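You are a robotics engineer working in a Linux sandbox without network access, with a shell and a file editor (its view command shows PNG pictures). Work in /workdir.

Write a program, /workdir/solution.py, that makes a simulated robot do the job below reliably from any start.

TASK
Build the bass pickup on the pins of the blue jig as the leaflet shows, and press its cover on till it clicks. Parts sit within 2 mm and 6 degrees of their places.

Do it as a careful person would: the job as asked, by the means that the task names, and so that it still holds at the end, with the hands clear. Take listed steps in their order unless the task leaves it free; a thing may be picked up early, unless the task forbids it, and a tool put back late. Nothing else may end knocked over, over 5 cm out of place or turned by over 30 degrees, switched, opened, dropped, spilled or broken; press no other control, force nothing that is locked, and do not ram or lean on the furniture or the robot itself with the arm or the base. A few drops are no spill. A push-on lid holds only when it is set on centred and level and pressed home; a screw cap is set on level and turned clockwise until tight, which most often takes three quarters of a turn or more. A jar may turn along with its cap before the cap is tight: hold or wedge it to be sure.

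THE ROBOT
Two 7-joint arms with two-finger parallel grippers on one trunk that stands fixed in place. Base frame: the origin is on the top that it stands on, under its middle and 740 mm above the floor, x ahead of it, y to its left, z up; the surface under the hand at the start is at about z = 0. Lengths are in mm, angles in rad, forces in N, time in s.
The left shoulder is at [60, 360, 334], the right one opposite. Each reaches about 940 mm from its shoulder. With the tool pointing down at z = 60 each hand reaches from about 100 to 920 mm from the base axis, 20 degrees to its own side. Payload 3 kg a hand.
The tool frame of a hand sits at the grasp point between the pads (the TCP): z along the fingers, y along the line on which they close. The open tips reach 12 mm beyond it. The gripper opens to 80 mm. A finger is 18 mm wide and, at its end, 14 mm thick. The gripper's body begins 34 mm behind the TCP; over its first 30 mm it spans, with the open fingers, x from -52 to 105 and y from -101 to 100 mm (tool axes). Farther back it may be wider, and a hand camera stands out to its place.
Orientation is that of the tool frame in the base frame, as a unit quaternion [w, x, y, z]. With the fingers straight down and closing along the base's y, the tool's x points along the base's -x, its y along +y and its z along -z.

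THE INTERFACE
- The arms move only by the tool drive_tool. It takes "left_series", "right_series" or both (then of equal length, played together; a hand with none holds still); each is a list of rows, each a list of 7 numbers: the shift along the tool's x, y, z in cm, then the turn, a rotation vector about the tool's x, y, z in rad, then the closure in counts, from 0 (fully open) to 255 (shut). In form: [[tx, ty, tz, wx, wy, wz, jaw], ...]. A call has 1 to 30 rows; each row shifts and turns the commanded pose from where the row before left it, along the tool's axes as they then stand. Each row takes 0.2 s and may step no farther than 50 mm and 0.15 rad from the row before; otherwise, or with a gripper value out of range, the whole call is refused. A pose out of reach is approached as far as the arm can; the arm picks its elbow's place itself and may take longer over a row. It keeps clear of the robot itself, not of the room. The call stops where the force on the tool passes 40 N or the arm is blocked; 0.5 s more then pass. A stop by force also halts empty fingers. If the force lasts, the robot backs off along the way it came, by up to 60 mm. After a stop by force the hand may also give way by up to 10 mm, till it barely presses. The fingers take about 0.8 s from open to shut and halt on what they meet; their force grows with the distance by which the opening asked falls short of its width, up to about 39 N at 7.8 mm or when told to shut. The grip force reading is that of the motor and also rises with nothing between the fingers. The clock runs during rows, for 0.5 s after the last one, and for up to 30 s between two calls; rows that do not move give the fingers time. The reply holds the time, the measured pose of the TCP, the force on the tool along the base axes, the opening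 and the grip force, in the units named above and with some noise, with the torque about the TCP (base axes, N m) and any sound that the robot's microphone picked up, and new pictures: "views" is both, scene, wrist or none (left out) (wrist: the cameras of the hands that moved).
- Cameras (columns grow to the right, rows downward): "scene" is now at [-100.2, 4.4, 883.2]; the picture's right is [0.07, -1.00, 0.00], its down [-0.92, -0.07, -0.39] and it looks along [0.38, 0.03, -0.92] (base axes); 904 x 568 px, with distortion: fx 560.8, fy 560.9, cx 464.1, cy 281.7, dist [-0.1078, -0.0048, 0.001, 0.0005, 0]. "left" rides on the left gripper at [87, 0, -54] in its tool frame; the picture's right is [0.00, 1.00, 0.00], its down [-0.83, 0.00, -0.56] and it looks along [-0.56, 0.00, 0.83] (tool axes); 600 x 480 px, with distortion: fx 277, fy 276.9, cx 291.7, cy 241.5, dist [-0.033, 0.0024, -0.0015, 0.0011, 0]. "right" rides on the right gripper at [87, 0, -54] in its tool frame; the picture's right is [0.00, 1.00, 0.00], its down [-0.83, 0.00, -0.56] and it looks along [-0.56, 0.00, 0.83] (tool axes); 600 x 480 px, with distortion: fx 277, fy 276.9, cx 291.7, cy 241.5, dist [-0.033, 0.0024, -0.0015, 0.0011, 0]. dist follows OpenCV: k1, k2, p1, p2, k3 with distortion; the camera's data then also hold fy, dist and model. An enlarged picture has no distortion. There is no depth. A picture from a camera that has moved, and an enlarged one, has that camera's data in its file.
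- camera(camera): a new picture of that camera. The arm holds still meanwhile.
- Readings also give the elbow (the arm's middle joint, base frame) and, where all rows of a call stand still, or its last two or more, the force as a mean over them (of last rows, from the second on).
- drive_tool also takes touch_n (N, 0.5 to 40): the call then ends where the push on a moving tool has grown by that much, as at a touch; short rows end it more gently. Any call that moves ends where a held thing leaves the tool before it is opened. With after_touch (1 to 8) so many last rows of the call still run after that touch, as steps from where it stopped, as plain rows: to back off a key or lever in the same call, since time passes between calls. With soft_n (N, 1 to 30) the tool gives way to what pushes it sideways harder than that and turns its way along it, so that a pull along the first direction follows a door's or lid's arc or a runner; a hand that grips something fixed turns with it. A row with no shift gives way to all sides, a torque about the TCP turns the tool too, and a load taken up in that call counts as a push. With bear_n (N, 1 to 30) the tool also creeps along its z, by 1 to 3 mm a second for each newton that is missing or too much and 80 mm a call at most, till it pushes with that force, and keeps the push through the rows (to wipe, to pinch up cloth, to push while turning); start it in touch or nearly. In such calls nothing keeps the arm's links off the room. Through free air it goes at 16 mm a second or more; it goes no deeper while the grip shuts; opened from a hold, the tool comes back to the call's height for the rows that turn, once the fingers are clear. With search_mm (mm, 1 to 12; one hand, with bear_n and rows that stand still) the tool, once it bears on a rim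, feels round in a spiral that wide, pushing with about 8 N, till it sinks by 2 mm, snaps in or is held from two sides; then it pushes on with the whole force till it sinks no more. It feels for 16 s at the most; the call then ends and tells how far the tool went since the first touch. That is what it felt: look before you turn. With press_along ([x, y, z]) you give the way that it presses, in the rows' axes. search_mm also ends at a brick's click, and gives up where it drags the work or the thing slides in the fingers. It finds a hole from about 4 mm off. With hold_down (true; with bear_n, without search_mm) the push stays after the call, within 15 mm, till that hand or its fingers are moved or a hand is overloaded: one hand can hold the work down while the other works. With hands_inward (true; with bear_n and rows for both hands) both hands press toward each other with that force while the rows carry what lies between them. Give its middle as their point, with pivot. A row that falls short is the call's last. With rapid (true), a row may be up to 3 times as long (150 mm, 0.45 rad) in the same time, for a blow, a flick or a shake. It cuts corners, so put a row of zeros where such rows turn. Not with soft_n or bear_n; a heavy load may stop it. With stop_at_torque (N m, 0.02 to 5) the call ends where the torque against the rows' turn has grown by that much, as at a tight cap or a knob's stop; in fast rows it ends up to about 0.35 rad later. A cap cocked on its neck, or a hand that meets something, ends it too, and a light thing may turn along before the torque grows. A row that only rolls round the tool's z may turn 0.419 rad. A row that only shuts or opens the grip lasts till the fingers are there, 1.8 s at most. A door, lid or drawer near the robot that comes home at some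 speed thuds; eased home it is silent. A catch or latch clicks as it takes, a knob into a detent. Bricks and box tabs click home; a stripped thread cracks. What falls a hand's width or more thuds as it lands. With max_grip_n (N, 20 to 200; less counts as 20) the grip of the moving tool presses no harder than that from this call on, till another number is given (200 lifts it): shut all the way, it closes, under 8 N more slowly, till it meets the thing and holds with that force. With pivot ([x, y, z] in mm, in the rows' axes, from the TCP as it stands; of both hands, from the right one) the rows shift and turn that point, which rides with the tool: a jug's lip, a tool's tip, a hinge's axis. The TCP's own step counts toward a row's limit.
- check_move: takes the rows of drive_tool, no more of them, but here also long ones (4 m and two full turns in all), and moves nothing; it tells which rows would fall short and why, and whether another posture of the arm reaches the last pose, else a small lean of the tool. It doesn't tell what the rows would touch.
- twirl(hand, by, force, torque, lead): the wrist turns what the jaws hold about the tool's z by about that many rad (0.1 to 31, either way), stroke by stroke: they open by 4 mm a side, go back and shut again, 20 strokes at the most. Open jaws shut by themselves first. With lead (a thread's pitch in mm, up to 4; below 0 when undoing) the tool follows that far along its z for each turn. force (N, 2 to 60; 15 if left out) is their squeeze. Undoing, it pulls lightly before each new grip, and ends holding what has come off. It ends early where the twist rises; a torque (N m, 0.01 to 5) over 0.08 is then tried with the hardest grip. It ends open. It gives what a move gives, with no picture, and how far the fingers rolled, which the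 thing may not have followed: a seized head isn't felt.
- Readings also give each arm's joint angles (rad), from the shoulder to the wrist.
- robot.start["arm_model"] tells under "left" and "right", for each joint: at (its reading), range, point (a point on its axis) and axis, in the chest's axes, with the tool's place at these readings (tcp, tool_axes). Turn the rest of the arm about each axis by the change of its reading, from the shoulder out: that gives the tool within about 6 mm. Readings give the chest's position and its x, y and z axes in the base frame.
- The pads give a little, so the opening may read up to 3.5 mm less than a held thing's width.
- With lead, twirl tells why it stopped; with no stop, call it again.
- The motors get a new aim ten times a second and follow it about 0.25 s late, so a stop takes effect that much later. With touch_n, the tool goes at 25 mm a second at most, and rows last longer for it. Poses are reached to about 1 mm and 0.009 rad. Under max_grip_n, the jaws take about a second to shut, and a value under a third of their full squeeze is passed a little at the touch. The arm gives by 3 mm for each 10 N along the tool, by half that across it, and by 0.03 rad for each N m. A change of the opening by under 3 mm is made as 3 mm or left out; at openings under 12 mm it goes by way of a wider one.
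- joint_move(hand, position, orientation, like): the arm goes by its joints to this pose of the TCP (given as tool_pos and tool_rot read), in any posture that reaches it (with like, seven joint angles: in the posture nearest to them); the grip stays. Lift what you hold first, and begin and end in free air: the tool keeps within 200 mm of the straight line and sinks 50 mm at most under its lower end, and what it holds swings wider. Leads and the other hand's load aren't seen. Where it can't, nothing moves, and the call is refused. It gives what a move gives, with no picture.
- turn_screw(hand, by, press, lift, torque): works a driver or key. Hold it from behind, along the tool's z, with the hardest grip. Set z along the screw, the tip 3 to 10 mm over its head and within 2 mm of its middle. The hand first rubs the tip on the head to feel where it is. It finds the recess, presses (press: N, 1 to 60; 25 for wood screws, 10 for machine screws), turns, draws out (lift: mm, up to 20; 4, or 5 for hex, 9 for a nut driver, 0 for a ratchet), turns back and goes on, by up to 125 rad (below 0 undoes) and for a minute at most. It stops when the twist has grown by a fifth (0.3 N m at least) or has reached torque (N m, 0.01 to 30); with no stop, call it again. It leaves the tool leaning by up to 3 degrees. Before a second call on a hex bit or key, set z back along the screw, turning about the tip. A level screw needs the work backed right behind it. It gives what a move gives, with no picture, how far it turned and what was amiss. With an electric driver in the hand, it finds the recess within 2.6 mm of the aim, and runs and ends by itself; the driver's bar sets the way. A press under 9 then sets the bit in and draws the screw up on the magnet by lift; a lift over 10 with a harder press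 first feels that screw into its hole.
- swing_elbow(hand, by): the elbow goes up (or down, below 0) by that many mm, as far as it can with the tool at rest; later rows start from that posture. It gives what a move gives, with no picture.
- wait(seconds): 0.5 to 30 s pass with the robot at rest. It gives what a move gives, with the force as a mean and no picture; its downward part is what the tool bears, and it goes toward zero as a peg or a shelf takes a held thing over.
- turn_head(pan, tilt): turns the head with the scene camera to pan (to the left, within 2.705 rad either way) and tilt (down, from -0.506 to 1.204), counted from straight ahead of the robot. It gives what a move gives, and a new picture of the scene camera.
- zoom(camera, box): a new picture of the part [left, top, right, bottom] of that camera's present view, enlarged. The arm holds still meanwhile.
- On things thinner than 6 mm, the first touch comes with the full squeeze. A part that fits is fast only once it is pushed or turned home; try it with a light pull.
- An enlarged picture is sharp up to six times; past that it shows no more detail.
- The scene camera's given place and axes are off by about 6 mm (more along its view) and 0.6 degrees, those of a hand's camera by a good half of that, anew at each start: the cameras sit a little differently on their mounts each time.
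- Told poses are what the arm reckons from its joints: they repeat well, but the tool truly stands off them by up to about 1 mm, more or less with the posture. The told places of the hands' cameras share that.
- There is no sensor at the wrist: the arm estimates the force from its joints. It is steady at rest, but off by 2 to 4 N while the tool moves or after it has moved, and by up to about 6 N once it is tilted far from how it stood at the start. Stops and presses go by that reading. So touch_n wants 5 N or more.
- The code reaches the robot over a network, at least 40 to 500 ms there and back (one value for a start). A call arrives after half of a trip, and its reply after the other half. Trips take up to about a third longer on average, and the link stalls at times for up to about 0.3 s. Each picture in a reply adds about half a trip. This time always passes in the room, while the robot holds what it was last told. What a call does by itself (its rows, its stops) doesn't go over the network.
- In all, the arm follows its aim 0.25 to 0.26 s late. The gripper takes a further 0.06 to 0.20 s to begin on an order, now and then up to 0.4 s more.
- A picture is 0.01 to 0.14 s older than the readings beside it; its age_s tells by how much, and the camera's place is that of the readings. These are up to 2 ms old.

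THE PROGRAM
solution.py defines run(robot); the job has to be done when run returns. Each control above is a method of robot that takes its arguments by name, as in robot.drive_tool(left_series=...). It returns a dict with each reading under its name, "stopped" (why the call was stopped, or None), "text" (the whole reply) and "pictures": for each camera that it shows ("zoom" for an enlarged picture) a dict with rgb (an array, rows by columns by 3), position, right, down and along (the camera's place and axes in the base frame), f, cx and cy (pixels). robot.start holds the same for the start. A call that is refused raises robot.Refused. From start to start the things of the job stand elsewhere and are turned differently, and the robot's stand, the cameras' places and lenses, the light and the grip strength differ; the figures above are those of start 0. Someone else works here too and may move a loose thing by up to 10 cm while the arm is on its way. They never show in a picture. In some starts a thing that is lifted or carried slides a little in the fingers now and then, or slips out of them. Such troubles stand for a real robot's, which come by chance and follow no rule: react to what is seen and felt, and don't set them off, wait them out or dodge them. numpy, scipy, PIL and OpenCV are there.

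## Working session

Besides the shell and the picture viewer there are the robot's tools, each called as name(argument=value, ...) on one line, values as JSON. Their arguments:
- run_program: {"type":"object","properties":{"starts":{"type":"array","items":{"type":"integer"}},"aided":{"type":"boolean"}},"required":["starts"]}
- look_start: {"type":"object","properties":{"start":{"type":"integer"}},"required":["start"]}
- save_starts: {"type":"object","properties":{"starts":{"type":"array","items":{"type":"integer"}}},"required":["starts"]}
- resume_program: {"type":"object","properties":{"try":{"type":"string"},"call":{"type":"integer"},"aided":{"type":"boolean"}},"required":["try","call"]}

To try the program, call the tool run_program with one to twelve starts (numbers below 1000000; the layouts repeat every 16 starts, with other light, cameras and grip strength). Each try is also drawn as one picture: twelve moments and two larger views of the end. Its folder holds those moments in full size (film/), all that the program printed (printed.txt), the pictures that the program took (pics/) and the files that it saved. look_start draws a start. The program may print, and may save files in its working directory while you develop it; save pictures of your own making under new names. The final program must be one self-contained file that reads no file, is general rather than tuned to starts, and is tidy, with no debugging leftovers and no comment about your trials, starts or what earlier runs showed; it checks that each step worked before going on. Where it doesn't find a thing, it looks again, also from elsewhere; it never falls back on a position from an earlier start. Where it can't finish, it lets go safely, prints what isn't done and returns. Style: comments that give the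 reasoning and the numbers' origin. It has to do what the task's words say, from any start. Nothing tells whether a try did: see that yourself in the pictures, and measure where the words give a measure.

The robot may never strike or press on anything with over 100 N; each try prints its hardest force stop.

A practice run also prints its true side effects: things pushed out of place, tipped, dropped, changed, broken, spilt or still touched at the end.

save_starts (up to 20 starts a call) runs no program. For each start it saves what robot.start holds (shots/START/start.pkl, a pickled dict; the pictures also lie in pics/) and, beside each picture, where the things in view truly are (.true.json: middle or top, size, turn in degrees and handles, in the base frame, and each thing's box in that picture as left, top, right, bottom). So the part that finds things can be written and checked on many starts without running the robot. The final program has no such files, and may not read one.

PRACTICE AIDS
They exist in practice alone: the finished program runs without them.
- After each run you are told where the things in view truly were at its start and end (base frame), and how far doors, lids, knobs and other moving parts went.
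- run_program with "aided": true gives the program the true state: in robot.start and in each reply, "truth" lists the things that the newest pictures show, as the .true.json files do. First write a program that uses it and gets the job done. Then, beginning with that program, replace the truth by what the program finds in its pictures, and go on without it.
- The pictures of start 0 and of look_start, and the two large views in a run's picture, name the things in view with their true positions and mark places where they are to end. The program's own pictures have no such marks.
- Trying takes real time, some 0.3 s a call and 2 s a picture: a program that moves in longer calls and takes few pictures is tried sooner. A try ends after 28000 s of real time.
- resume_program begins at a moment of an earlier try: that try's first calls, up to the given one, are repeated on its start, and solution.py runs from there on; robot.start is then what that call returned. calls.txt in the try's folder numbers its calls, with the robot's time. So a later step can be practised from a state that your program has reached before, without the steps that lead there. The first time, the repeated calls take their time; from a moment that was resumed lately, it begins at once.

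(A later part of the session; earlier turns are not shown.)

```bash
cd /workdir && wc -l dev/parts/*.py && cat dev/parts/10_base.py dev/parts/20_shapes.py
```

```text
   96 dev/parts/10_base.py
  104 dev/parts/20_shapes.py
  137 dev/parts/30_sight.py
  118 dev/parts/40_arm.py
  117 dev/parts/50_room.py
  131 dev/parts/55_survey.py
  256 dev/parts/60_motion.py
  208 dev/parts/70_plan.py
  196 dev/parts/75_eyes.py
  207 dev/parts/80_job.py
 1570 total
import itertools
from collections import namedtuple

import cv2
import numpy as np
from scipy.sparse.csgraph import dijkstra
from scipy.spatial.transform import Rotation

# ---------------------------------------------------------------- poses
# A pose is a 4 x 4 matrix in the base frame, lengths in mm.
DEG = np.pi / 180
SIDES = (-1, 1)


def pose(xyz=(0, 0, 0), turn=(0, 0, 0)):
    """The pose with this place and this rotation vector."""
    out = np.eye(4)
    out[:3, :3] = Rotation.from_rotvec(turn).as_matrix()
    out[:3, 3] = xyz
    return out


def flat(x, y, yaw=0.0, z=0.0):
    """The pose of a thing that stands level."""
    return pose((x, y, z), (0, 0, yaw))


def inverse(a):
    out = np.eye(4)
    out[:3, :3] = a[:3, :3].T
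    out[:3, 3] = -a[:3, :3].T @ a[:3, 3]
    return out


def apply(a, points):
    return np.asarray(points, float) @ a[:3, :3].T + a[:3, 3]


def between(a, b):
    """Shift and rotation vector from pose a to pose b, in a's axes."""
    step = inverse(a) @ b
    return np.r_[step[:3, 3], Rotation.from_matrix(step[:3, :3]).as_rotvec()]


def moved(a, step):
    """The reverse of between()."""
    return a @ pose(step[:3], step[3:])


def shifted(a, x=0.0, y=0.0, z=0.0):
    """Pose a, shifted along the base's axes."""
    return pose((x, y, z)) @ a


def blend(a, b, share):
    return moved(a, between(a, b) * share)


def yaw_of(a):
    return np.arctan2(a[1, 0], a[0, 0])


def tilt_of(a):
    return np.arccos(np.clip(a[2, 2], -1, 1))


def apart(a, b):
    """Distance of two poses in plan."""
    return np.hypot(*(a[:2, 3] - b[:2, 3]))


def unit(v):
    return v / np.maximum(np.linalg.norm(v, axis=-1, keepdims=True), 1e-9)


def wrap(angle, period=2 * np.pi):
    return (angle + period / 2) % period - period / 2


def spin(axis, angles):
    """A stack of rotation matrices about y (axis 1) or z (axis 2)."""
    i, j = (axis + 1) % 3, (axis + 2) % 3
    out = np.zeros(np.shape(angles) + (3, 3))
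    out[..., axis, axis] = 1
    out[..., i, i] = out[..., j, j] = np.cos(angles)
    out[..., j, i] = np.sin(angles)
    out[..., i, j] = -np.sin(angles)
    return out


def hand_pose(xyz, yaw, lean=0.0):
    """The tool pointing down. At yaw 0 its camera is on the robot's side; a lean above 0
    lifts the camera, one below 0 lowers it."""
    return pose(xyz, (0, 0, yaw)) @ pose(turn=(0, np.pi + lean, 0))


# ---------------------------------------------------------------- shapes
MIRRORS = np.array([(a, b, 1) for a in SIDES for b in SIDES], float)


class Shape:
    """A thing as a body (boxes) and as a camera sees it (points on its edges). Its x runs along
    it, and its origin is the middle of its underside.

    boxes are (x0, x1, y0, y1, z0, z1, radius of the corners in plan), rings are level circles
    (x, y, z, radius, and how many degrees the two faces there look up); both are mirrored in x and y.
    An edge point is a row: the middle of its fillet, its direction, the normals of the two faces
    that meet there, and the fillet's radius."""

    def __init__(self, name, size, boxes=None, rings=(), fillet=0.3, pitch=4.0):
        self.name, self.size = name, np.array(size, float)
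        length, width, height = size
        if boxes is None:
            boxes = [(-length / 2, length / 2, -width / 2, width / 2, 0, height, fillet)]
        boxes = np.unique([[*np.sort(np.reshape(box[:6], (3, 2)).T * mirror, 0).ravel(), box[6]]
                           for box in boxes for mirror in MIRRORS], axis=0)
        self.boxes = boxes[:, :6].reshape(-1, 2, 3)
        rows = [row for box, corner in zip(self.boxes, boxes[:, 6])
                for row in self.box_edges(box, corner, fillet, pitch)]
        for x, y, z, radius, *ups in {(a * r[0], b * r[1], *r[2:]) for r in rings for a, b, _ in MIRRORS}:
            for angle in np.arange(15, 360, 30 if radius < 3 else 20) * DEG:
                out = np.array([np.cos(angle), np.sin(angle), 0])
                faces = np.ravel([out * np.cos(up * DEG) + (0, 0, np.sin(up * DEG)) for up in ups])
                rows.append([*(radius * out + (x, y, z)), -out[1], out[0], 0, *faces, 0])
        self.edges = np.array(sorted(rows))

    def box_edges(self, box, corner, fillet, pitch):
        for along, ends in itertools.product(range(3), itertools.product((0, 1), (0, 1))):
            across = [axis for axis in range(3) if axis != along]
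            faces = np.eye(3)[across] * np.take(SIDES, ends)[:, None]
            first, last = box[:, along] + np.array([1, -1]) * (1 + (corner if along < 2 else 0))
            if last < first or along == 2 and corner > fillet:
                continue
            count = int((last - first) / pitch) + 3
            for place in first + (last - first) * (np.arange(count) + 0.5) / count:
                point = np.full(3, place)
                point[across] = box[ends, across]
                # An edge stands free where three of the four quarters round it are air.
                quarters = point + 0.1 * MIRRORS[:, :2] @ faces
                if ((quarters[:, None] > self.boxes[:, 0]) & (quarters[:, None] < self.boxes[:, 1])
                        ).all(2).any(1).sum() == 1:
                    yield [*(point - fillet * faces.sum(0)), *np.eye(3)[along], *faces.ravel(), fillet]

    def outline(self, eye):
        """The edge points that face an eye, and their directions. On a fillet the edge lies where
        the sight line grazes it; a wide fillet seen full on shows no edge."""
        middle, along, one, two, radius = np.split(self.edges, [3, 6, 9, 12], axis=1)
        a, b = (((eye - middle) * face).sum(1, keepdims=True) for face in (one, two))
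        grazed = a * b < 0
        points = middle + radius * unit(np.where(grazed, one * abs(b) + two * abs(a), one + two))
        seen = (grazed | (a > 0) & (radius < 1))[:, 0]
        if len(self.boxes) > 1:
            seen &= ~hidden(points, eye, self.boxes, -0.25 - 0.45 * radius.max())
        return points[seen], along[seen]


def hidden(points, eye, boxes, grown):
    """Whether the sight line from each point to the eye runs through one of the boxes."""
    ray = (eye - points)[:, None] + 1e-9
    thin = (boxes[:, 1] - boxes[:, 0]) / 2 - 0.2
    grown = np.maximum(grown, -thin)
    a, b = (boxes[:, 0] - grown - points[:, None]) / ray, (boxes[:, 1] + grown - points[:, None]) / ray
    enter, leave = np.minimum(a, b).max(2), np.maximum(a, b).min(2)
    return ((leave > np.maximum(enter, 0.01)) & (enter < 1)).any(1)


# All sizes were measured in enlarged pictures of the hand cameras.
PIN_X, POLE_XS, ROW_Y = 57.0, (-28.5, -9.5, 9.5, 28.5), 12.2
JIG = Shape("jig", (184, 80.4, 19.3), fillet=2.5, pitch=6,
            boxes=[(-70.3, 70.3, -40.2, 40.2, -2, 19.3, 2.5), (60, 92.1, -11.9, 11.9, -3, 2.7, 0),
                   (55.6, 58.4, -1.4, 1.4, 10, 27.3, 9)],
            rings=[(PIN_X, 0, 28.3, 1.1, 45, 90), (PIN_X, 0, 27.3, 2.0, 0, 45)])
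PLATE = Shape("baseplate", (129, 57.2, 14.4), pitch=7, rings=[(PIN_X, 0, 1.9, 2.4, 90, 90)],
              boxes=[(-48.6, 48.6, -28.6, 28.6, 0, 1.9, 1.5), (40, 64.5, -9, 9, 0, 1.9, 3.5),   # floor, ears
                     (44.6, 46.2, -26.2, 26.2, 0, 14.4, 0), (34.1, 46.2, 24.7, 26.2, 0, 14.4, 0),  # walls
                     (-45, 45, 24.7, 26.2, 0, 4.8, 0), (-45, 45, 7.2, 17.1, 0, 4.8, 0)])       # lips, strips
SPACER = Shape("spacer", (88, 6.8, 7.8), fillet=0.4, pitch=5)
MAGNET = Shape("magnet", (88, 13.2, 7.9), fillet=0.4, pitch=5)
COIL = Shape("coil", (88, 23.7, 13), fillet=0.2, rings=[(x, 0, 13, 5.06, 90, 90) for x in POLE_XS],
             boxes=[(-44, 44, -11.85, 11.85, 0, 1.2, 6), (-44, 44, -11.85, 11.85, 11.8, 13, 6),
                    (-41, 41, -10.5, 10.5, 0.5, 12.5, 99)])
COVER = Shape("cover", (97.2, 57.2, 24.1), fillet=1.2,
              rings=[(x, ROW_Y, 24.1, 5.6, 90, 90) for x in POLE_XS])
BLOCK = Shape("block", (136, 70, 14), fillet=1.0, pitch=6, rings=[(x, 18, 14, 5.2, 90, 90) for x in (17, 51)])
# A square bar whose fillets are half as wide as itself is a cylinder.
POLE = Shape("pole", (9.4, 9.4, 24), fillet=4.7, pitch=3,
             rings=[(0, 0, 24, 3.75, 45, 90), (0, 0, 23, 4.7, 0, 45),
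                    (0, 0, 1, 4.7, 0, -45), (0, 0, 0, 3.75, -45, -90)])


class OpenFingers:
    """The sharp edges of the open fingers that their own camera sees, in the tool's axes."""
    size = np.array([18, 108, 15])
    lines = np.array([[(8.7, 49.45, -4.5), (8.7, 49.45, 6)], [(8.7, 54.4, -4), (8.7, 54.4, 6)],
                      [(8, 48.5, -5.4), (-8, 48.5, -5.4)], [(-8.85, 42, -5.4), (-8.95, 47.4, -5.4)],
                      [(8.7, 43, 9.65), (8.7, 52, 9.75)], [(8.7, 50, -5.75), (8.7, 53.6, -5.75)]])

    def outline(self, _):
        a, b = np.vstack([self.lines, self.lines * (1, -1, 1)]).swapaxes(0, 1)
        return np.vstack(np.linspace(a, b, 10)), np.tile(unit(b - a), (10, 1))
```

```bash
cd /workdir && cat dev/parts/30_sight.py dev/parts/40_arm.py
```

```text
# ---------------------------------------------------------------- measuring in pictures
def told_camera(picture):
    """The camera's pose as the robot tells it: x to the picture's right, y down, z ahead."""
    axes = np.transpose([picture["right"], picture["down"], picture["along"]])
    return pose(picture["position"], Rotation.from_matrix(axes).as_rotvec())


class View:
    """An enlarged picture (which has no distortion) and the camera that took it."""

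    def __init__(self, picture, camera):
        self.pose, self.eye = camera, camera[:3, 3]
        self.f, self.centre = picture["f"], np.array([picture["cx"], picture["cy"]])
        self.rgb, self.maps = picture["rgb"], {}
        # The root evens out the grain, so that dark and bright edges count alike.
        self.image = cv2.GaussianBlur(12 * np.sqrt(self.rgb.astype(np.float32) + 8), (0, 0), 0.8)

    def edge_maps(self, shrink):
        """How clear an edge each pixel of the shrunk picture is on, for each of eight directions."""
        if shrink not in self.maps:
            small = cv2.resize(self.image, None, fx=shrink, fy=shrink, interpolation=cv2.INTER_AREA)
            dx, dy = (cv2.Sobel(small, -1, *order) / 8 for order in ((1, 0), (0, 1)))
            across = np.array([np.linalg.norm(dx * np.cos(a) + dy * np.sin(a), axis=2)
                               for a in (np.arange(8) * np.pi / 8).astype(np.float32)])
            across = np.maximum(across - np.roll(across, 4, 0), 0)
            self.maps[shrink] = np.array([cv2.GaussianBlur(m / (m + 5), (0, 0), 0.8) for m in across])
        return self.maps[shrink]

    def pixels(self, points):
        local = (points - self.eye) @ self.pose[:3, :3]
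        return (local[..., :2] / np.maximum(local[..., 2:], 1) * self.f + self.centre).astype(np.float32)

    def shows(self, points):
        uv = self.pixels(points)
        return ((uv > 4) & (uv < np.array(self.rgb.shape[1::-1]) - 5)).all(-1)

    def scale(self, point):
        """Pixels to the mm there."""
        return self.f / max((point - self.eye) @ self.pose[:3, 2], 20)

    def sample(self, image, points):
        return cv2.remap(image, self.pixels(points), None, cv2.INTER_LINEAR, borderMode=cv2.BORDER_REPLICATE)

    def edges(self, shape, at, hiders):
        """The points of a shape's outline that this picture shows, and their directions, in the
        shape's axes. hiders are the (pose, boxes) of whatever else may be in the way."""
        points, along = shape.outline(apply(inverse(at), self.eye))
        world = apply(at, points)
        seen = self.shows(world)
        for place, boxes in hiders:
            seen &= ~hidden(apply(inverse(place), world), apply(inverse(place), self.eye), boxes, 0.2)
        return points[seen], along[seen]


def sweep(shape, guess, view, hiders, radius, turn):
    """The best of all poses on a 1 mm grid within radius (in plan) and turn of a guess, by how
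    much edge of the right direction lies under the shape's outline."""
    shrink = min(1.0, 2 ** (np.round(2 * np.log2(2.5 / view.scale(guess[:3, 3]))) / 2))
    maps = view.edge_maps(shrink)
    steps = np.arange(-np.ceil(radius), radius + 0.5)
    grid = np.array([(x, y, 0) for x in steps for y in steps if np.hypot(x, y) <= radius + 0.5])
    count = int(turn * shape.size.max() / 2)
    best = (-1, guess)
    for yaw in np.linspace(-turn, turn, 2 * count + 1) if count else [0]:
        at = shifted(guess, *-guess[:3, 3])
        at = shifted(flat(0, 0, yaw) @ at, *guess[:3, 3])
        points, along = view.edges(shape, at, hiders)
        if len(points) < 8:
            continue
        run = view.pixels(apply(at, points + along)) - view.pixels(apply(at, points))
        kind = np.round(np.arctan2(run[:, 0], -run[:, 1]) * 8 / np.pi).astype(int) % 8
        uv = ((view.pixels(apply(at, points) + grid[:, None]) + 0.5) * shrink).astype(int)
        uv = np.clip(uv, 0, np.array(maps.shape[:0:-1]) - 1)
        # Where the outline leaves a direction open, the guess stands.
        score = maps[kind, uv[..., 1], uv[..., 0]] @ shares(along) - 0.02 * np.linalg.norm(grid, axis=1) / radius
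        if score.max() > best[0]:
            best = (score.max(), shifted(at, *grid[score.argmax()]))
    return best[1]


def shares(along):
    """Weights that add up to 1 and keep a bar's long edges from outvoting its ends."""
    weight = 1 / np.sqrt(((along @ along.T) ** 2).sum(1))
    return weight / weight.sum()


def fit(shape, guess, doubt, views, hiders=(), reach=1.5):
    """Pull a shape's outline onto the nearest edges in the views, from up to reach mm away.

    doubt says how far the guess may be off: mm along and degrees about the shape's axes.
    Returns the pose and its support, the share of the outline that lies on an edge."""
    trust = 1 / (np.array(doubt) * (1, 1, 1, DEG, DEG, DEG)) ** 2
    at, support = guess, 0.0
    for span in np.r_[reach, np.geomspace(reach, 0.25, 6), 0.25]:
        normal, pull = np.diag(trust), -trust * between(guess, at)
        hits, directions = [], []
        for view in views:
            points, along = view.edges(shape, at, hiders)
            if not len(points):
                continue
            pixel = 1 / view.scale(apply(at, points.mean(0)))
            width = span + 0.5 * pixel
            across = unit(np.cross(along, points - apply(inverse(at), view.eye)))
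            offset, weight = nearest_edge(view, at, points, along, across, width, pixel)
            hits.append(weight * (abs(offset) < 0.2 + pixel))
            directions.append(along)
            # 0.15 mm a point allows for shading, which shifts whole edges alike.
            weight = weight / (1 + (2 * offset / width) ** 2) / np.hypot(0.15, 0.4 * pixel) ** 2
            slope = np.c_[across, np.cross(points, across)]
            normal = normal + slope.T @ (slope * weight[:, None])
            pull = pull + slope.T @ (weight * offset)
        if sum(map(len, hits)) < 8:
            return guess, 0.0
        at = moved(at, np.linalg.solve(normal, pull))
        support = np.concatenate(hits) @ shares(np.vstack(directions))
    return at, support


def best_fit(shape, guesses, *details):
    return max((fit(shape, guess, *details) for guess in guesses), key=lambda result: result[1])


def nearest_edge(view, at, points, along, across, width, pixel):
    """For each point, how far across its edge the picture's best step in colour lies (mm), and
    how clear that step is (0 to 1). Strong steps and near ones are preferred."""
    count = int(5 * width / pixel) + 5
    offsets = np.arange(-count, count + 1) * pixel / 2
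    line = points[:, None] + across[:, None] * offsets[:, None]
    colour = np.mean([view.sample(view.image, apply(at, line + k * along[:, None]))
                      for k in np.linspace(-0.5, 0.5, 4)], axis=0)
    step = np.linalg.norm(colour[:, 4:] - colour[:, :-4], axis=2) / 2
    before, here, after, offsets = step[:, :-2], step[:, 1:-1], step[:, 2:], offsets[3:-3]
    score = ((here >= before) & (here > after)) * here / (here + 8) * np.exp(-0.5 * (offsets / width) ** 2)
    best = np.arange(len(points)), score.argmax(1)
    a, b, c = before[best], here[best], after[best]
    offset = offsets[best[1]] + pixel / 4 * np.clip((a - c) / np.minimum(a - 2 * b + c, -1e-6), -1, 1)
    return offset, np.clip((b - 1.5) / 4, 0, 1) * (score[best] > 0.02)
# ---------------------------------------------------------------- the arms' geometry
# Link lengths are those of robot.start["arm_model"] with every joint at zero; the left arm is
# the mirror image of the right one.
UPPER_ARM, FOREARM, WRIST = np.array([82.5, 0, 316]), np.array([-82.5, 0, 384]), np.array([-88., 0, 207])
SHOULDERS = {"left": np.array([60., 360, 334]), "right": np.array([60., -360, 334])}


def beads(*runs):
    """Spheres [x, y, z, radius], strung along runs of (from, to, radius, count)."""
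    return np.array([[*p, radius] for a, b, radius, count in runs for p in np.linspace(a, b, count)])


# The links as spheres, each in the axes that follow joint 1, 2 ... 7, sized from pictures of the
# arm. The last set is the gripper about the TCP; its two small beads stand for the corners that
# reach x = -52 and, at the camera, x = 105, both 44 mm behind the TCP.
LINKS = [beads(((0, -72, 0), (0, 0, -110), 57, 3)),
         beads(((0, 72, 0), (0, 0, 130), 57, 3), ((0, 0, 0), (0, 0, 0), 57, 1)),
         beads(((0, 0, 200), (82, 55, 316), 57, 3)),
         beads(((0, -55, 0), (-82, 0, 110), 57, 3), ((0, 0, 0), (0, 0, 0), 57, 1)),
         beads(((0, 0, -225), (0, 0, -185), 56, 2), ((0, 45, -140), (0, 82, 0), 47, 4)),
         beads(((0, 0, 0), (-45, 0, 0), 52, 2), ((-88, 0, -40), (-88, 0, 65), 46, 3)),
         beads(((0, -76, -62), (0, 76, -62), 28, 7), ((0, -72, -94), (0, 72, -94), 32, 6),
               ((-39, 0, -57), (-39, 0, -57), 16, 1), ((86, 0, -62), (86, 0, -62), 24, 1),
               ((55, 0, -80), (55, 0, -125), 28, 2))]
# What never moves: the head's mast with its foot, and the arms' bases.
MAST = beads(((0, 0, 15), (0, 0, 40), 56, 2), ((42, 0, 85), (-30, 0, 85), 38, 3),
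             ((0, 0, 130), (-60, 0, 900), 30, 22))
BASES = np.vstack([beads(((x, y, 10), (x, y, 60), 72, 2), ((x, y, 110), (x, y, 230), 58, 4),
                         ((x - 40, y - 50, 15), (x - 40, y + 50, 15), 48, 2),
                         ((x - 50, y, 60), (x - 90, y, 50), 72, 2)) for x, y, _ in SHOULDERS.values()])


def gaps(a, b):
    """Least gap between the spheres of each set in a (sets, n, 4) and those of b."""
    b = np.broadcast_to(b, (len(a),) + b.shape[-2:])
    square = ((a[..., :3] ** 2).sum(-1)[:, :, None] + (b[..., :3] ** 2).sum(-1)[:, None]
              - 2 * a[..., :3] @ b[..., :3].transpose(0, 2, 1))
    return (np.sqrt(np.maximum(square, 0)) - a[..., 3, None] - b[:, None, :, 3]).min((1, 2))


class Kinematics:
    """Where one arm's links are for given joint angles, and the reverse."""

    def __init__(self, side, start):
        self.shoulder = SHOULDERS[side]
        mirror = -1 if side == "left" else 1
        self.signs = np.array([mirror, 1] * 3 + [mirror])
        self.limits = np.array(start["arm_model"][side]["range"]).T
        self.links = [link * (1, mirror, 1, 1) for link in LINKS]

    def frames(self, joints):
        """Origin and axes after each joint, for a stack of postures."""
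        angles = np.atleast_2d(joints) * self.signs
        axes = list(itertools.accumulate((spin(2 - i % 2, angles[:, i]) for i in range(7)), np.matmul))
        shoulder = np.tile(self.shoulder, (len(angles), 1))
        elbow = shoulder + axes[2] @ UPPER_ARM
        wrist = elbow + axes[3] @ FOREARM
        return [shoulder] * 3 + [elbow, wrist, wrist, wrist + axes[5] @ WRIST], axes

    def tool(self, joints):
        origins, axes = self.frames(joints)
        out = pose(origins[6][0])
        out[:3, :3] = axes[6][0]
        return out

    def spheres(self, joints):
        """For each link, its spheres in the base frame: (postures, n, 4)."""
        out = []
        for origin, axes, link in zip(*self.frames(joints), self.links):
            centres = origin[:, None] + link[:, :3] @ axes.transpose(0, 2, 1)
            out.append(np.dstack([centres, np.tile(link[:, 3], (len(origin), 1))]))
        return out

    def postures(self, tool, rolls=None):
        """All postures that reach a pose. Once the last joint is chosen, the rest follows in
        closed form, two ways at the wrist and two at the shoulder."""
        if rolls is None:
            outward = tool[:3, :3].T @ (tool[:3, 3] - self.shoulder - WRIST[2] * tool[:3, 2])
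            normal = np.cross(outward, tool[2, :3])       # the roll that keeps the elbow upright
            rolls = np.arctan2(normal[0], normal[1]) + np.arange(0, 360, 5) * DEG
        else:
            rolls = rolls * self.signs[6]
        sixth = tool[:3, :3] @ spin(2, -rolls)
        back = self.shoulder - (tool[:3, 3] - sixth @ WRIST)
        a, b = np.linalg.norm(UPPER_ARM), np.linalg.norm(FOREARM)
        bend = ((back ** 2).sum(1) - a * a - b * b) / (2 * a * b)
        straight = np.arctan2(UPPER_ARM[0], UPPER_ARM[2]) - np.arctan2(FOREARM[0], FOREARM[2])
        q4 = straight + np.arccos(np.clip(bend, -1, 1))
        u = -(spin(1, -q4) @ UPPER_ARM + FOREARM)
        v = np.einsum("nji,nj->ni", sixth, back)
        sine = -v[:, 1] / u[:, 0]
        good = (abs(bend) < 1) & (abs(sine) < 1)
        rolls, sixth, q4, u, v, sine = (x[good] for x in (rolls, sixth, q4, u, v, sine))
        found = []
        for q5 in (np.arcsin(sine), np.pi - np.arcsin(sine)):
            q6 = np.arctan2(u[:, 0] * np.cos(q5), u[:, 2]) - np.arctan2(v[:, 0], v[:, 2])
            third = sixth @ spin(1, -q6) @ spin(2, -q5) @ spin(1, -q4)
            for s in SIDES:
                found.append(np.c_[np.arctan2(s * third[:, 1, 2], s * third[:, 0, 2]),
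                                   s * np.arccos(np.clip(third[:, 2, 2], -1, 1)),
                                   np.arctan2(s * third[:, 2, 1], -s * third[:, 2, 0]), q4, q5, q6, rolls])
        middle = self.limits.mean(0)
        joints = middle + wrap(np.vstack(found) * self.signs - middle)
        return joints[self.slack(joints) > 0.03]

    def slack(self, joints):
        """How far the nearest joint is from its end."""
        return np.minimum(joints - self.limits[0], self.limits[1] - joints).min(-1)

    def clearance(self, joints, other):
        """Least gap to the robot itself; other holds the spheres of the other arm."""
        links = self.spheres(joints)
        outer = np.hstack(links[4:])
        return np.minimum.reduce([gaps(np.hstack(links[2:]), np.vstack([MAST, BASES, other])),
                                  gaps(outer, np.hstack(links[:2])),
                                  gaps(links[6], np.hstack(links[2:4] + [links[4][:, :4]]))])
```

```bash
cd /workdir && cat dev/parts/50_room.py dev/parts/55_survey.py
```

```text
# ---------------------------------------------------------------- what the hands must keep off
LEVEL = np.eye(4)
LYING = pose((-12, 0, 4.7), (0, 90 * DEG, 0))     # a pole on its side, from the spot under its middle


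class Thing:
    """A thing in the room."""

    def __init__(self, shape, at):
        self.shape, self.at = shape, at
        self.support = 0.0                # how well its outline matched when it was last measured
        self.exact = False                # a hand's camera has measured it from close by
        self.fitted = False               # it is the jig, or sits on it

    @property
    def middle(self):
        return apply(self.at, (0, 0, self.shape.size[2] / 2))

    @property
    def upright(self):
        return self.at[2, 2] > 0.7

    @property
    def ground(self):
        """The level pose under its middle."""
        along = self.at[:3, 0 if self.upright else 2]
        return flat(*self.middle[:2], np.arctan2(along[1], along[0]), self.at[2, 3] * self.upright)

    def corners(self, at=None):
        box = self.shape.size * (MIRRORS / (2, 2, 1))
        return apply(self.at if at is None else at, np.vstack([box, box * (1, 1, 0)]))

    def overlaps(self, other):
        """Whether its middle lies on the other's ground; two cameras may differ by 10 mm on that."""
        gap = Solids([(other.at, other.shape.boxes, 0)]).ball_gaps(np.array([[[*self.middle[:2], 1, 0]]]))[0]
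        return gap < (8 if other.shape is self.shape is POLE else 1.5)

    def measure(self, view, hiders, radius, turn):
        """Look for it within radius and turn, resting on the table as before. Whether it was found."""
        if self.shape is POLE:
            turn *= 0 if self.upright else 4
        plumb = abs(self.at[2, :3]) > 0.7
        doubt = np.r_[np.where(plumb, 0.5, 3), np.where(plumb, turn / DEG + 0.01, 0.15)]
        guess = sweep(self.shape, self.at, view, hiders, radius, turn)
        at, self.support = fit(self.shape, guess, doubt, [view], hiders, 1.0)
        # The flanks of a lying pole mirror the table, so less of its outline shows.
        found = self.support > (0.55 if self.upright else 0.35)
        if found:
            self.at = at
        return found


class Solids:
    """A set of boxes, given as (pose, boxes in its axes, mm to grow them by in plan)."""

    def __init__(self, bodies):
        self.axes = np.array([at[:3, :3] for at, boxes, _ in bodies for _ in boxes])
        self.middles = np.vstack([apply(at, boxes.mean(1)) for at, boxes, _ in bodies])
        self.halves = np.vstack([(boxes[:, 1] - boxes[:, 0]) / 2 + grown * (1 - at[2, :3] ** 2)
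                                 for at, boxes, grown in bodies])

    def ball_gaps(self, balls):
        """Least gap to each set of spheres (sets, n, 4)."""
        local = (balls[..., :3] @ self.axes.transpose(1, 0, 2).reshape(3, -1)).reshape(*balls.shape[:2], -1, 3)
        beyond = abs(local - np.einsum("mi,mij->mj", self.middles, self.axes)) - self.halves
        return (outside(beyond).min(2) - balls[..., 3]).min(1)

    def box_gaps(self, poses, boxes):
        """Least gap to the boxes for each of their poses. It is taken along the axes of either
        box, which may understate the gap but never overstates it."""
        poses = np.reshape(poses, (-1, 4, 4))
        halves = (boxes[:, 1] - boxes[:, 0]) / 2
        turn = poses[:, None, :3, :3].swapaxes(2, 3) @ self.axes
        offset = (self.middles - poses[:, None, :3, 3]) @ poses[:, :3, :3]
        offset = offset[:, :, None] - boxes.mean(1)
        mine = abs(offset) - halves - self.halves[:, None] @ abs(turn).swapaxes(2, 3)
        theirs = abs(offset @ turn) - self.halves[:, None] - halves @ abs(turn)
        return np.maximum(outside(mine), outside(theirs)).min((1, 2))


def outside(beyond):
    """Signed distance from a box, given how far a point lies beyond its faces along each axis."""
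    return np.sqrt((np.maximum(beyond, 0) ** 2).sum(-1)) + np.minimum(beyond.max(-1), 0)


def finger_boxes(inner, outer=None):
    """The room that both fingers take between two openings, in the tool's axes. A finger is 18
    by 14 at its end and thickens from 5 mm behind the TCP."""
    a, b = inner / 2, (inner if outer is None else outer) / 2
    boxes = np.array([[(-9, a, -5), (9, b + 14.5, TIP)], [(-9.5, a + 4, -14), (9.5, b + 19, -5)],
                      [(-10, a + 4, -24), (10, b + 23, -14)], [(-11, a, -36), (11, b + 28, -24)]])
    return np.vstack([boxes, np.sort(boxes * (1, -1, 1), axis=1)])


TIP = 12.0


def layer(top):
    """A solid that fills everything below this height."""
    return LEVEL, np.array([[(-2000, -2000, -500), (2000, 2000, top)]]), 0


class Room:
    """The things on the table, and the fixtures round them as (pose, boxes, mm they may be off)."""

    def __init__(self):
        self.things, self.fixtures = [], []

    def loose(self, *shapes):
        return [t for t in self.things if t.shape in shapes and not t.fitted]

    def solids(self, *but, floor=-2.5):
        """The table is taken 2.5 mm low: unlike the things on it, its place is sure."""
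        return Solids([layer(floor)] + self.fixtures + [(t.at, t.shape.boxes, 0) for t in self.things if t not in but])

    def hiders(self, *but):
        return [(t.at, t.shape.boxes) for t in self.things if t not in but]
# ---------------------------------------------------------------- finding things on the table
CELL = 1.5
# Tones are (mean, spread) of red cast, brightness and blue cast, as logs against the table's
# green. They were measured on each thing's top, and hold under any light and camera.
WOOD, DARK = ((0.38, 0.44, -0.2), (0.08, 0.35, 0.1)), ((0.22, -0.55, 0.16), (0.08, 0.45, 0.08))
STEEL = ((0.23, 0.45, 0.1), (0.07, 0.4, 0.07))
# How a thing may rest on the table: its pose there, its top (length, width, height), its tone.
LOOKS = {JIG: [(LEVEL, (140, 80, 19), ((-0.1, -0.3, 0.65), (0.25, 0.6, 0.22)))],
         BLOCK: [(LEVEL, BLOCK.size, WOOD)],
         COVER: [(LEVEL, COVER.size, ((0.27, 0.65, -0.01), (0.08, 0.35, 0.12)))],
         PLATE: [(LEVEL, (97, 57, 5), ((0.38, 0.45, -0.35), (0.2, 0.7, 0.6)))],
         COIL: [(LEVEL, COIL.size, DARK)], MAGNET: [(LEVEL, MAGNET.size, DARK)],
         SPACER: [(LEVEL, SPACER.size, WOOD)],
         POLE: [(LEVEL, (7, 7, 24), STEEL), (LYING, (22, 7, 8), STEEL)]}


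def blobs(mask, size):
    """The parts of a mask that a square of this many mm fits into, with the corners it misses."""
    square, step = (np.ones((int(mm / CELL) | 1,) * 2, np.uint8) for mm in (size, size / 7))
    mask = cv2.medianBlur(np.uint8(mask), 5)
    return cv2.dilate(cv2.morphologyEx(mask, cv2.MORPH_OPEN, square), step) & mask > 0


class Map:
    """A part of the table from above, made from enlarged views of one camera. Each point is drawn
    where its sight line meets the table. spheres and hiders are the robot's parts in the way."""

    def __init__(self, views, low, high, centre, spheres, hiders=()):
        self.views, self.eye, self.low, self.hiders = views, views[0].eye, np.array(low), list(hiders)
        self.places = np.dstack(np.meshgrid(*map(np.arange, low, high, (CELL, CELL)), 0, indexing="ij"))
        self.tones = np.zeros(self.places.shape, np.float32)
        self.seen = np.zeros(self.places.shape[:2], bool)
        for view in views:
            shown = view.shows(self.places)
            tones = np.log(view.sample(view.rgb, self.places) + np.float32(1))
            tones[..., ::2] -= tones[..., 1:2]
            green = shown & (tones[..., ::2].max(2) < -0.05)
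            if green.sum() > 500:
                tones -= np.median(tones[green], axis=0)
                green &= abs(tones[..., ::2]).max(2) < 0.06
                weight, light = (cv2.blur(np.float32(a), (81, 81)) for a in (green, green * tones[..., 1]))
                tones[..., 1] -= light / (weight + 0.01)
                self.tones[shown & ~self.seen] = tones[shown & ~self.seen]
                self.seen |= shown
        self.bare = self.seen & (abs(self.tones[..., ::2]).max(2) < 0.11)
        rays, robot = np.float32(unit(self.places - self.eye)), np.zeros_like(self.seen)
        for *ball, radius in spheres - (*self.eye, -15):
            if np.linalg.norm(ball) > radius + 30:
                robot |= rays @ np.float32(ball) > np.sqrt(np.dot(ball, ball) - radius ** 2)
        # The spheres are fatter than the robot: small things beside it stay in sight.
        self.seen &= ~(robot & blobs(~self.bare, 27))
        # No loose thing is 130 mm across: what is, is a leaflet, a wall or the floor.
        self.big = blobs(~self.bare, 130) & self.seen
        self.open = self.seen & ~self.big & ~np.maximum.accumulate(self.big & (self.places[..., 0] > 400))
        self.open &= (self.places[..., 0] < 620) & (np.linalg.norm(self.places[..., :2] - centre, axis=2) < 520)

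    def is_bare(self, point):
        cell = np.clip((point[:2] - self.low) / CELL, 0, np.array(self.bare.shape) - 1)
        return self.bare[tuple(cell.astype(int))]

    def spots(self):
        """Places with 10 mm of bare table round them, on a 24 mm grid."""
        return self.places[::16, ::16, :2][cv2.erode(np.uint8(self.bare), np.ones((15, 15)))[::16, ::16] > 0]

    def candidates(self, top, tone):
        """(score, pose) wherever a rectangle of that tone stands out from what is round it."""
        like = np.exp(-(((self.tones - np.float32(tone[0])) / np.float32(tone[1])) ** 2).sum(2) ** 2 / 6) * self.open
        scale = self.eye[2] / (self.eye[2] - top[2])
        half = np.array(top[:2]) / 2 * scale
        reach = int((np.hypot(*half) + 10) / CELL)
        grid = np.dstack(np.mgrid[-reach:reach + 1, -reach:reach + 1]) * CELL
        yaws, kernels = np.arange(0, np.pi, max(4 / half[0], 5 * DEG) if top[0] > top[1] else np.pi), []
        for yaw in yaws:
            beyond = abs(grid @ spin(2, yaw)[:2, :2]) - half
            rim = (beyond.max(2) > 3) & (beyond.max(2) < 8)
            inside, ends, sides = beyond.max(2) < 0, rim & (beyond[..., 1] < 0), rim & (beyond[..., 0] < 0)
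            kernels.append(inside / inside.sum() - 0.5 * (ends / ends.sum() + sides / sides.sum()))
        patches = cv2.dilate(np.uint8(like > 0.3), np.ones((13, 13)))
        for column, row, columns, rows, _ in cv2.connectedComponentsWithStats(patches)[2][1:]:
            part = np.s_[row:row + rows, column:column + columns]
            if like[part].sum() > 0.15 * inside.sum():
                scores = np.array([cv2.filter2D(like[part], -1, k, borderType=cv2.BORDER_CONSTANT) for k in kernels])
                best = scores.max(0)
                while best.max() > 0.15:
                    i, j = map(int, np.unravel_index(best.argmax(), best.shape))
                    spot = self.eye + (self.places[part][i, j] - self.eye) / scale
                    yield best[i, j], flat(*spot[:2], yaws[scores[:, i, j].argmax()])
                    cv2.circle(best, (j, i), int((half.mean() + 5) / CELL), 0, -1)

    def find(self, counts, known):
        """Up to so many things of each shape, besides the known ones. Tones propose them, and
        their outlines have to bear that out."""
        found = []

        def free(thing):
            return not any(thing.overlaps(other) for other in known + found)

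        for shape, count in counts.items():
            hiders, hits = self.hiders + [(t.at, t.shape.boxes) for t in known + found], []
            for rest, top, tone in LOOKS[shape] if count > 0 else ():
                tried = []
                for score, spot in sorted(self.candidates(top, tone), key=lambda c: -c[0]):
                    thing = Thing(shape, spot @ rest)
                    if len(tried) < count + 3 and sum(m > 1.05 for m, _ in tried) < count and free(thing):
                        view = max(self.views, key=lambda v: v.shows(thing.corners()).mean() * v.f ** 0.1)
                        borne_out = thing.measure(view, hiders, 2 + shape.size.max() / 12, 6 * DEG)
                        tried.append((borne_out * (thing.support + 0.5 * score), thing))
                hits += tried
            for merit, thing in sorted(hits, key=lambda hit: -hit[0]):
                if count and merit > (0.9 if thing.upright else 0.72) and free(thing):
                    found.append(thing)
                    count -= 1
        return found

    def fixtures(self):
        """The leaflets, which lean back by 20 degrees, as slabs that rise from the far end of the
        bare table, and the wall at the table's right end."""
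        x, y = self.places[:, 0, 0], self.places[0, :, 1]
        ends = self.big & np.roll(~self.big & self.seen, 3, 0) & (x[:, None] > 350)
        fronts = np.where(ends.any(0), x[ends.argmax(0)], np.inf)
        out = []
        for first in range(0, len(y) - 30, 30):
            front = np.sort(fronts[first:first + 30])[4]
            if np.isfinite(front):
                slab = np.array([[(0, -5, 0), (150, 30 * CELL + 5, 285)]])
                out.append((pose((front, y[first], 0), (0, 20 * DEG, 0)), slab, 3))
        ends = self.big & np.roll(self.bare, -3, 1) & (y < -450)
        if ends.any(1).sum() > 30:
            wall = np.median(y[ends.argmax(1)][ends.any(1)])
            out.append((np.eye(4), np.array([[(-600, wall - 200, 0), (1000, wall, 1200)]]), 5))
        return out
```

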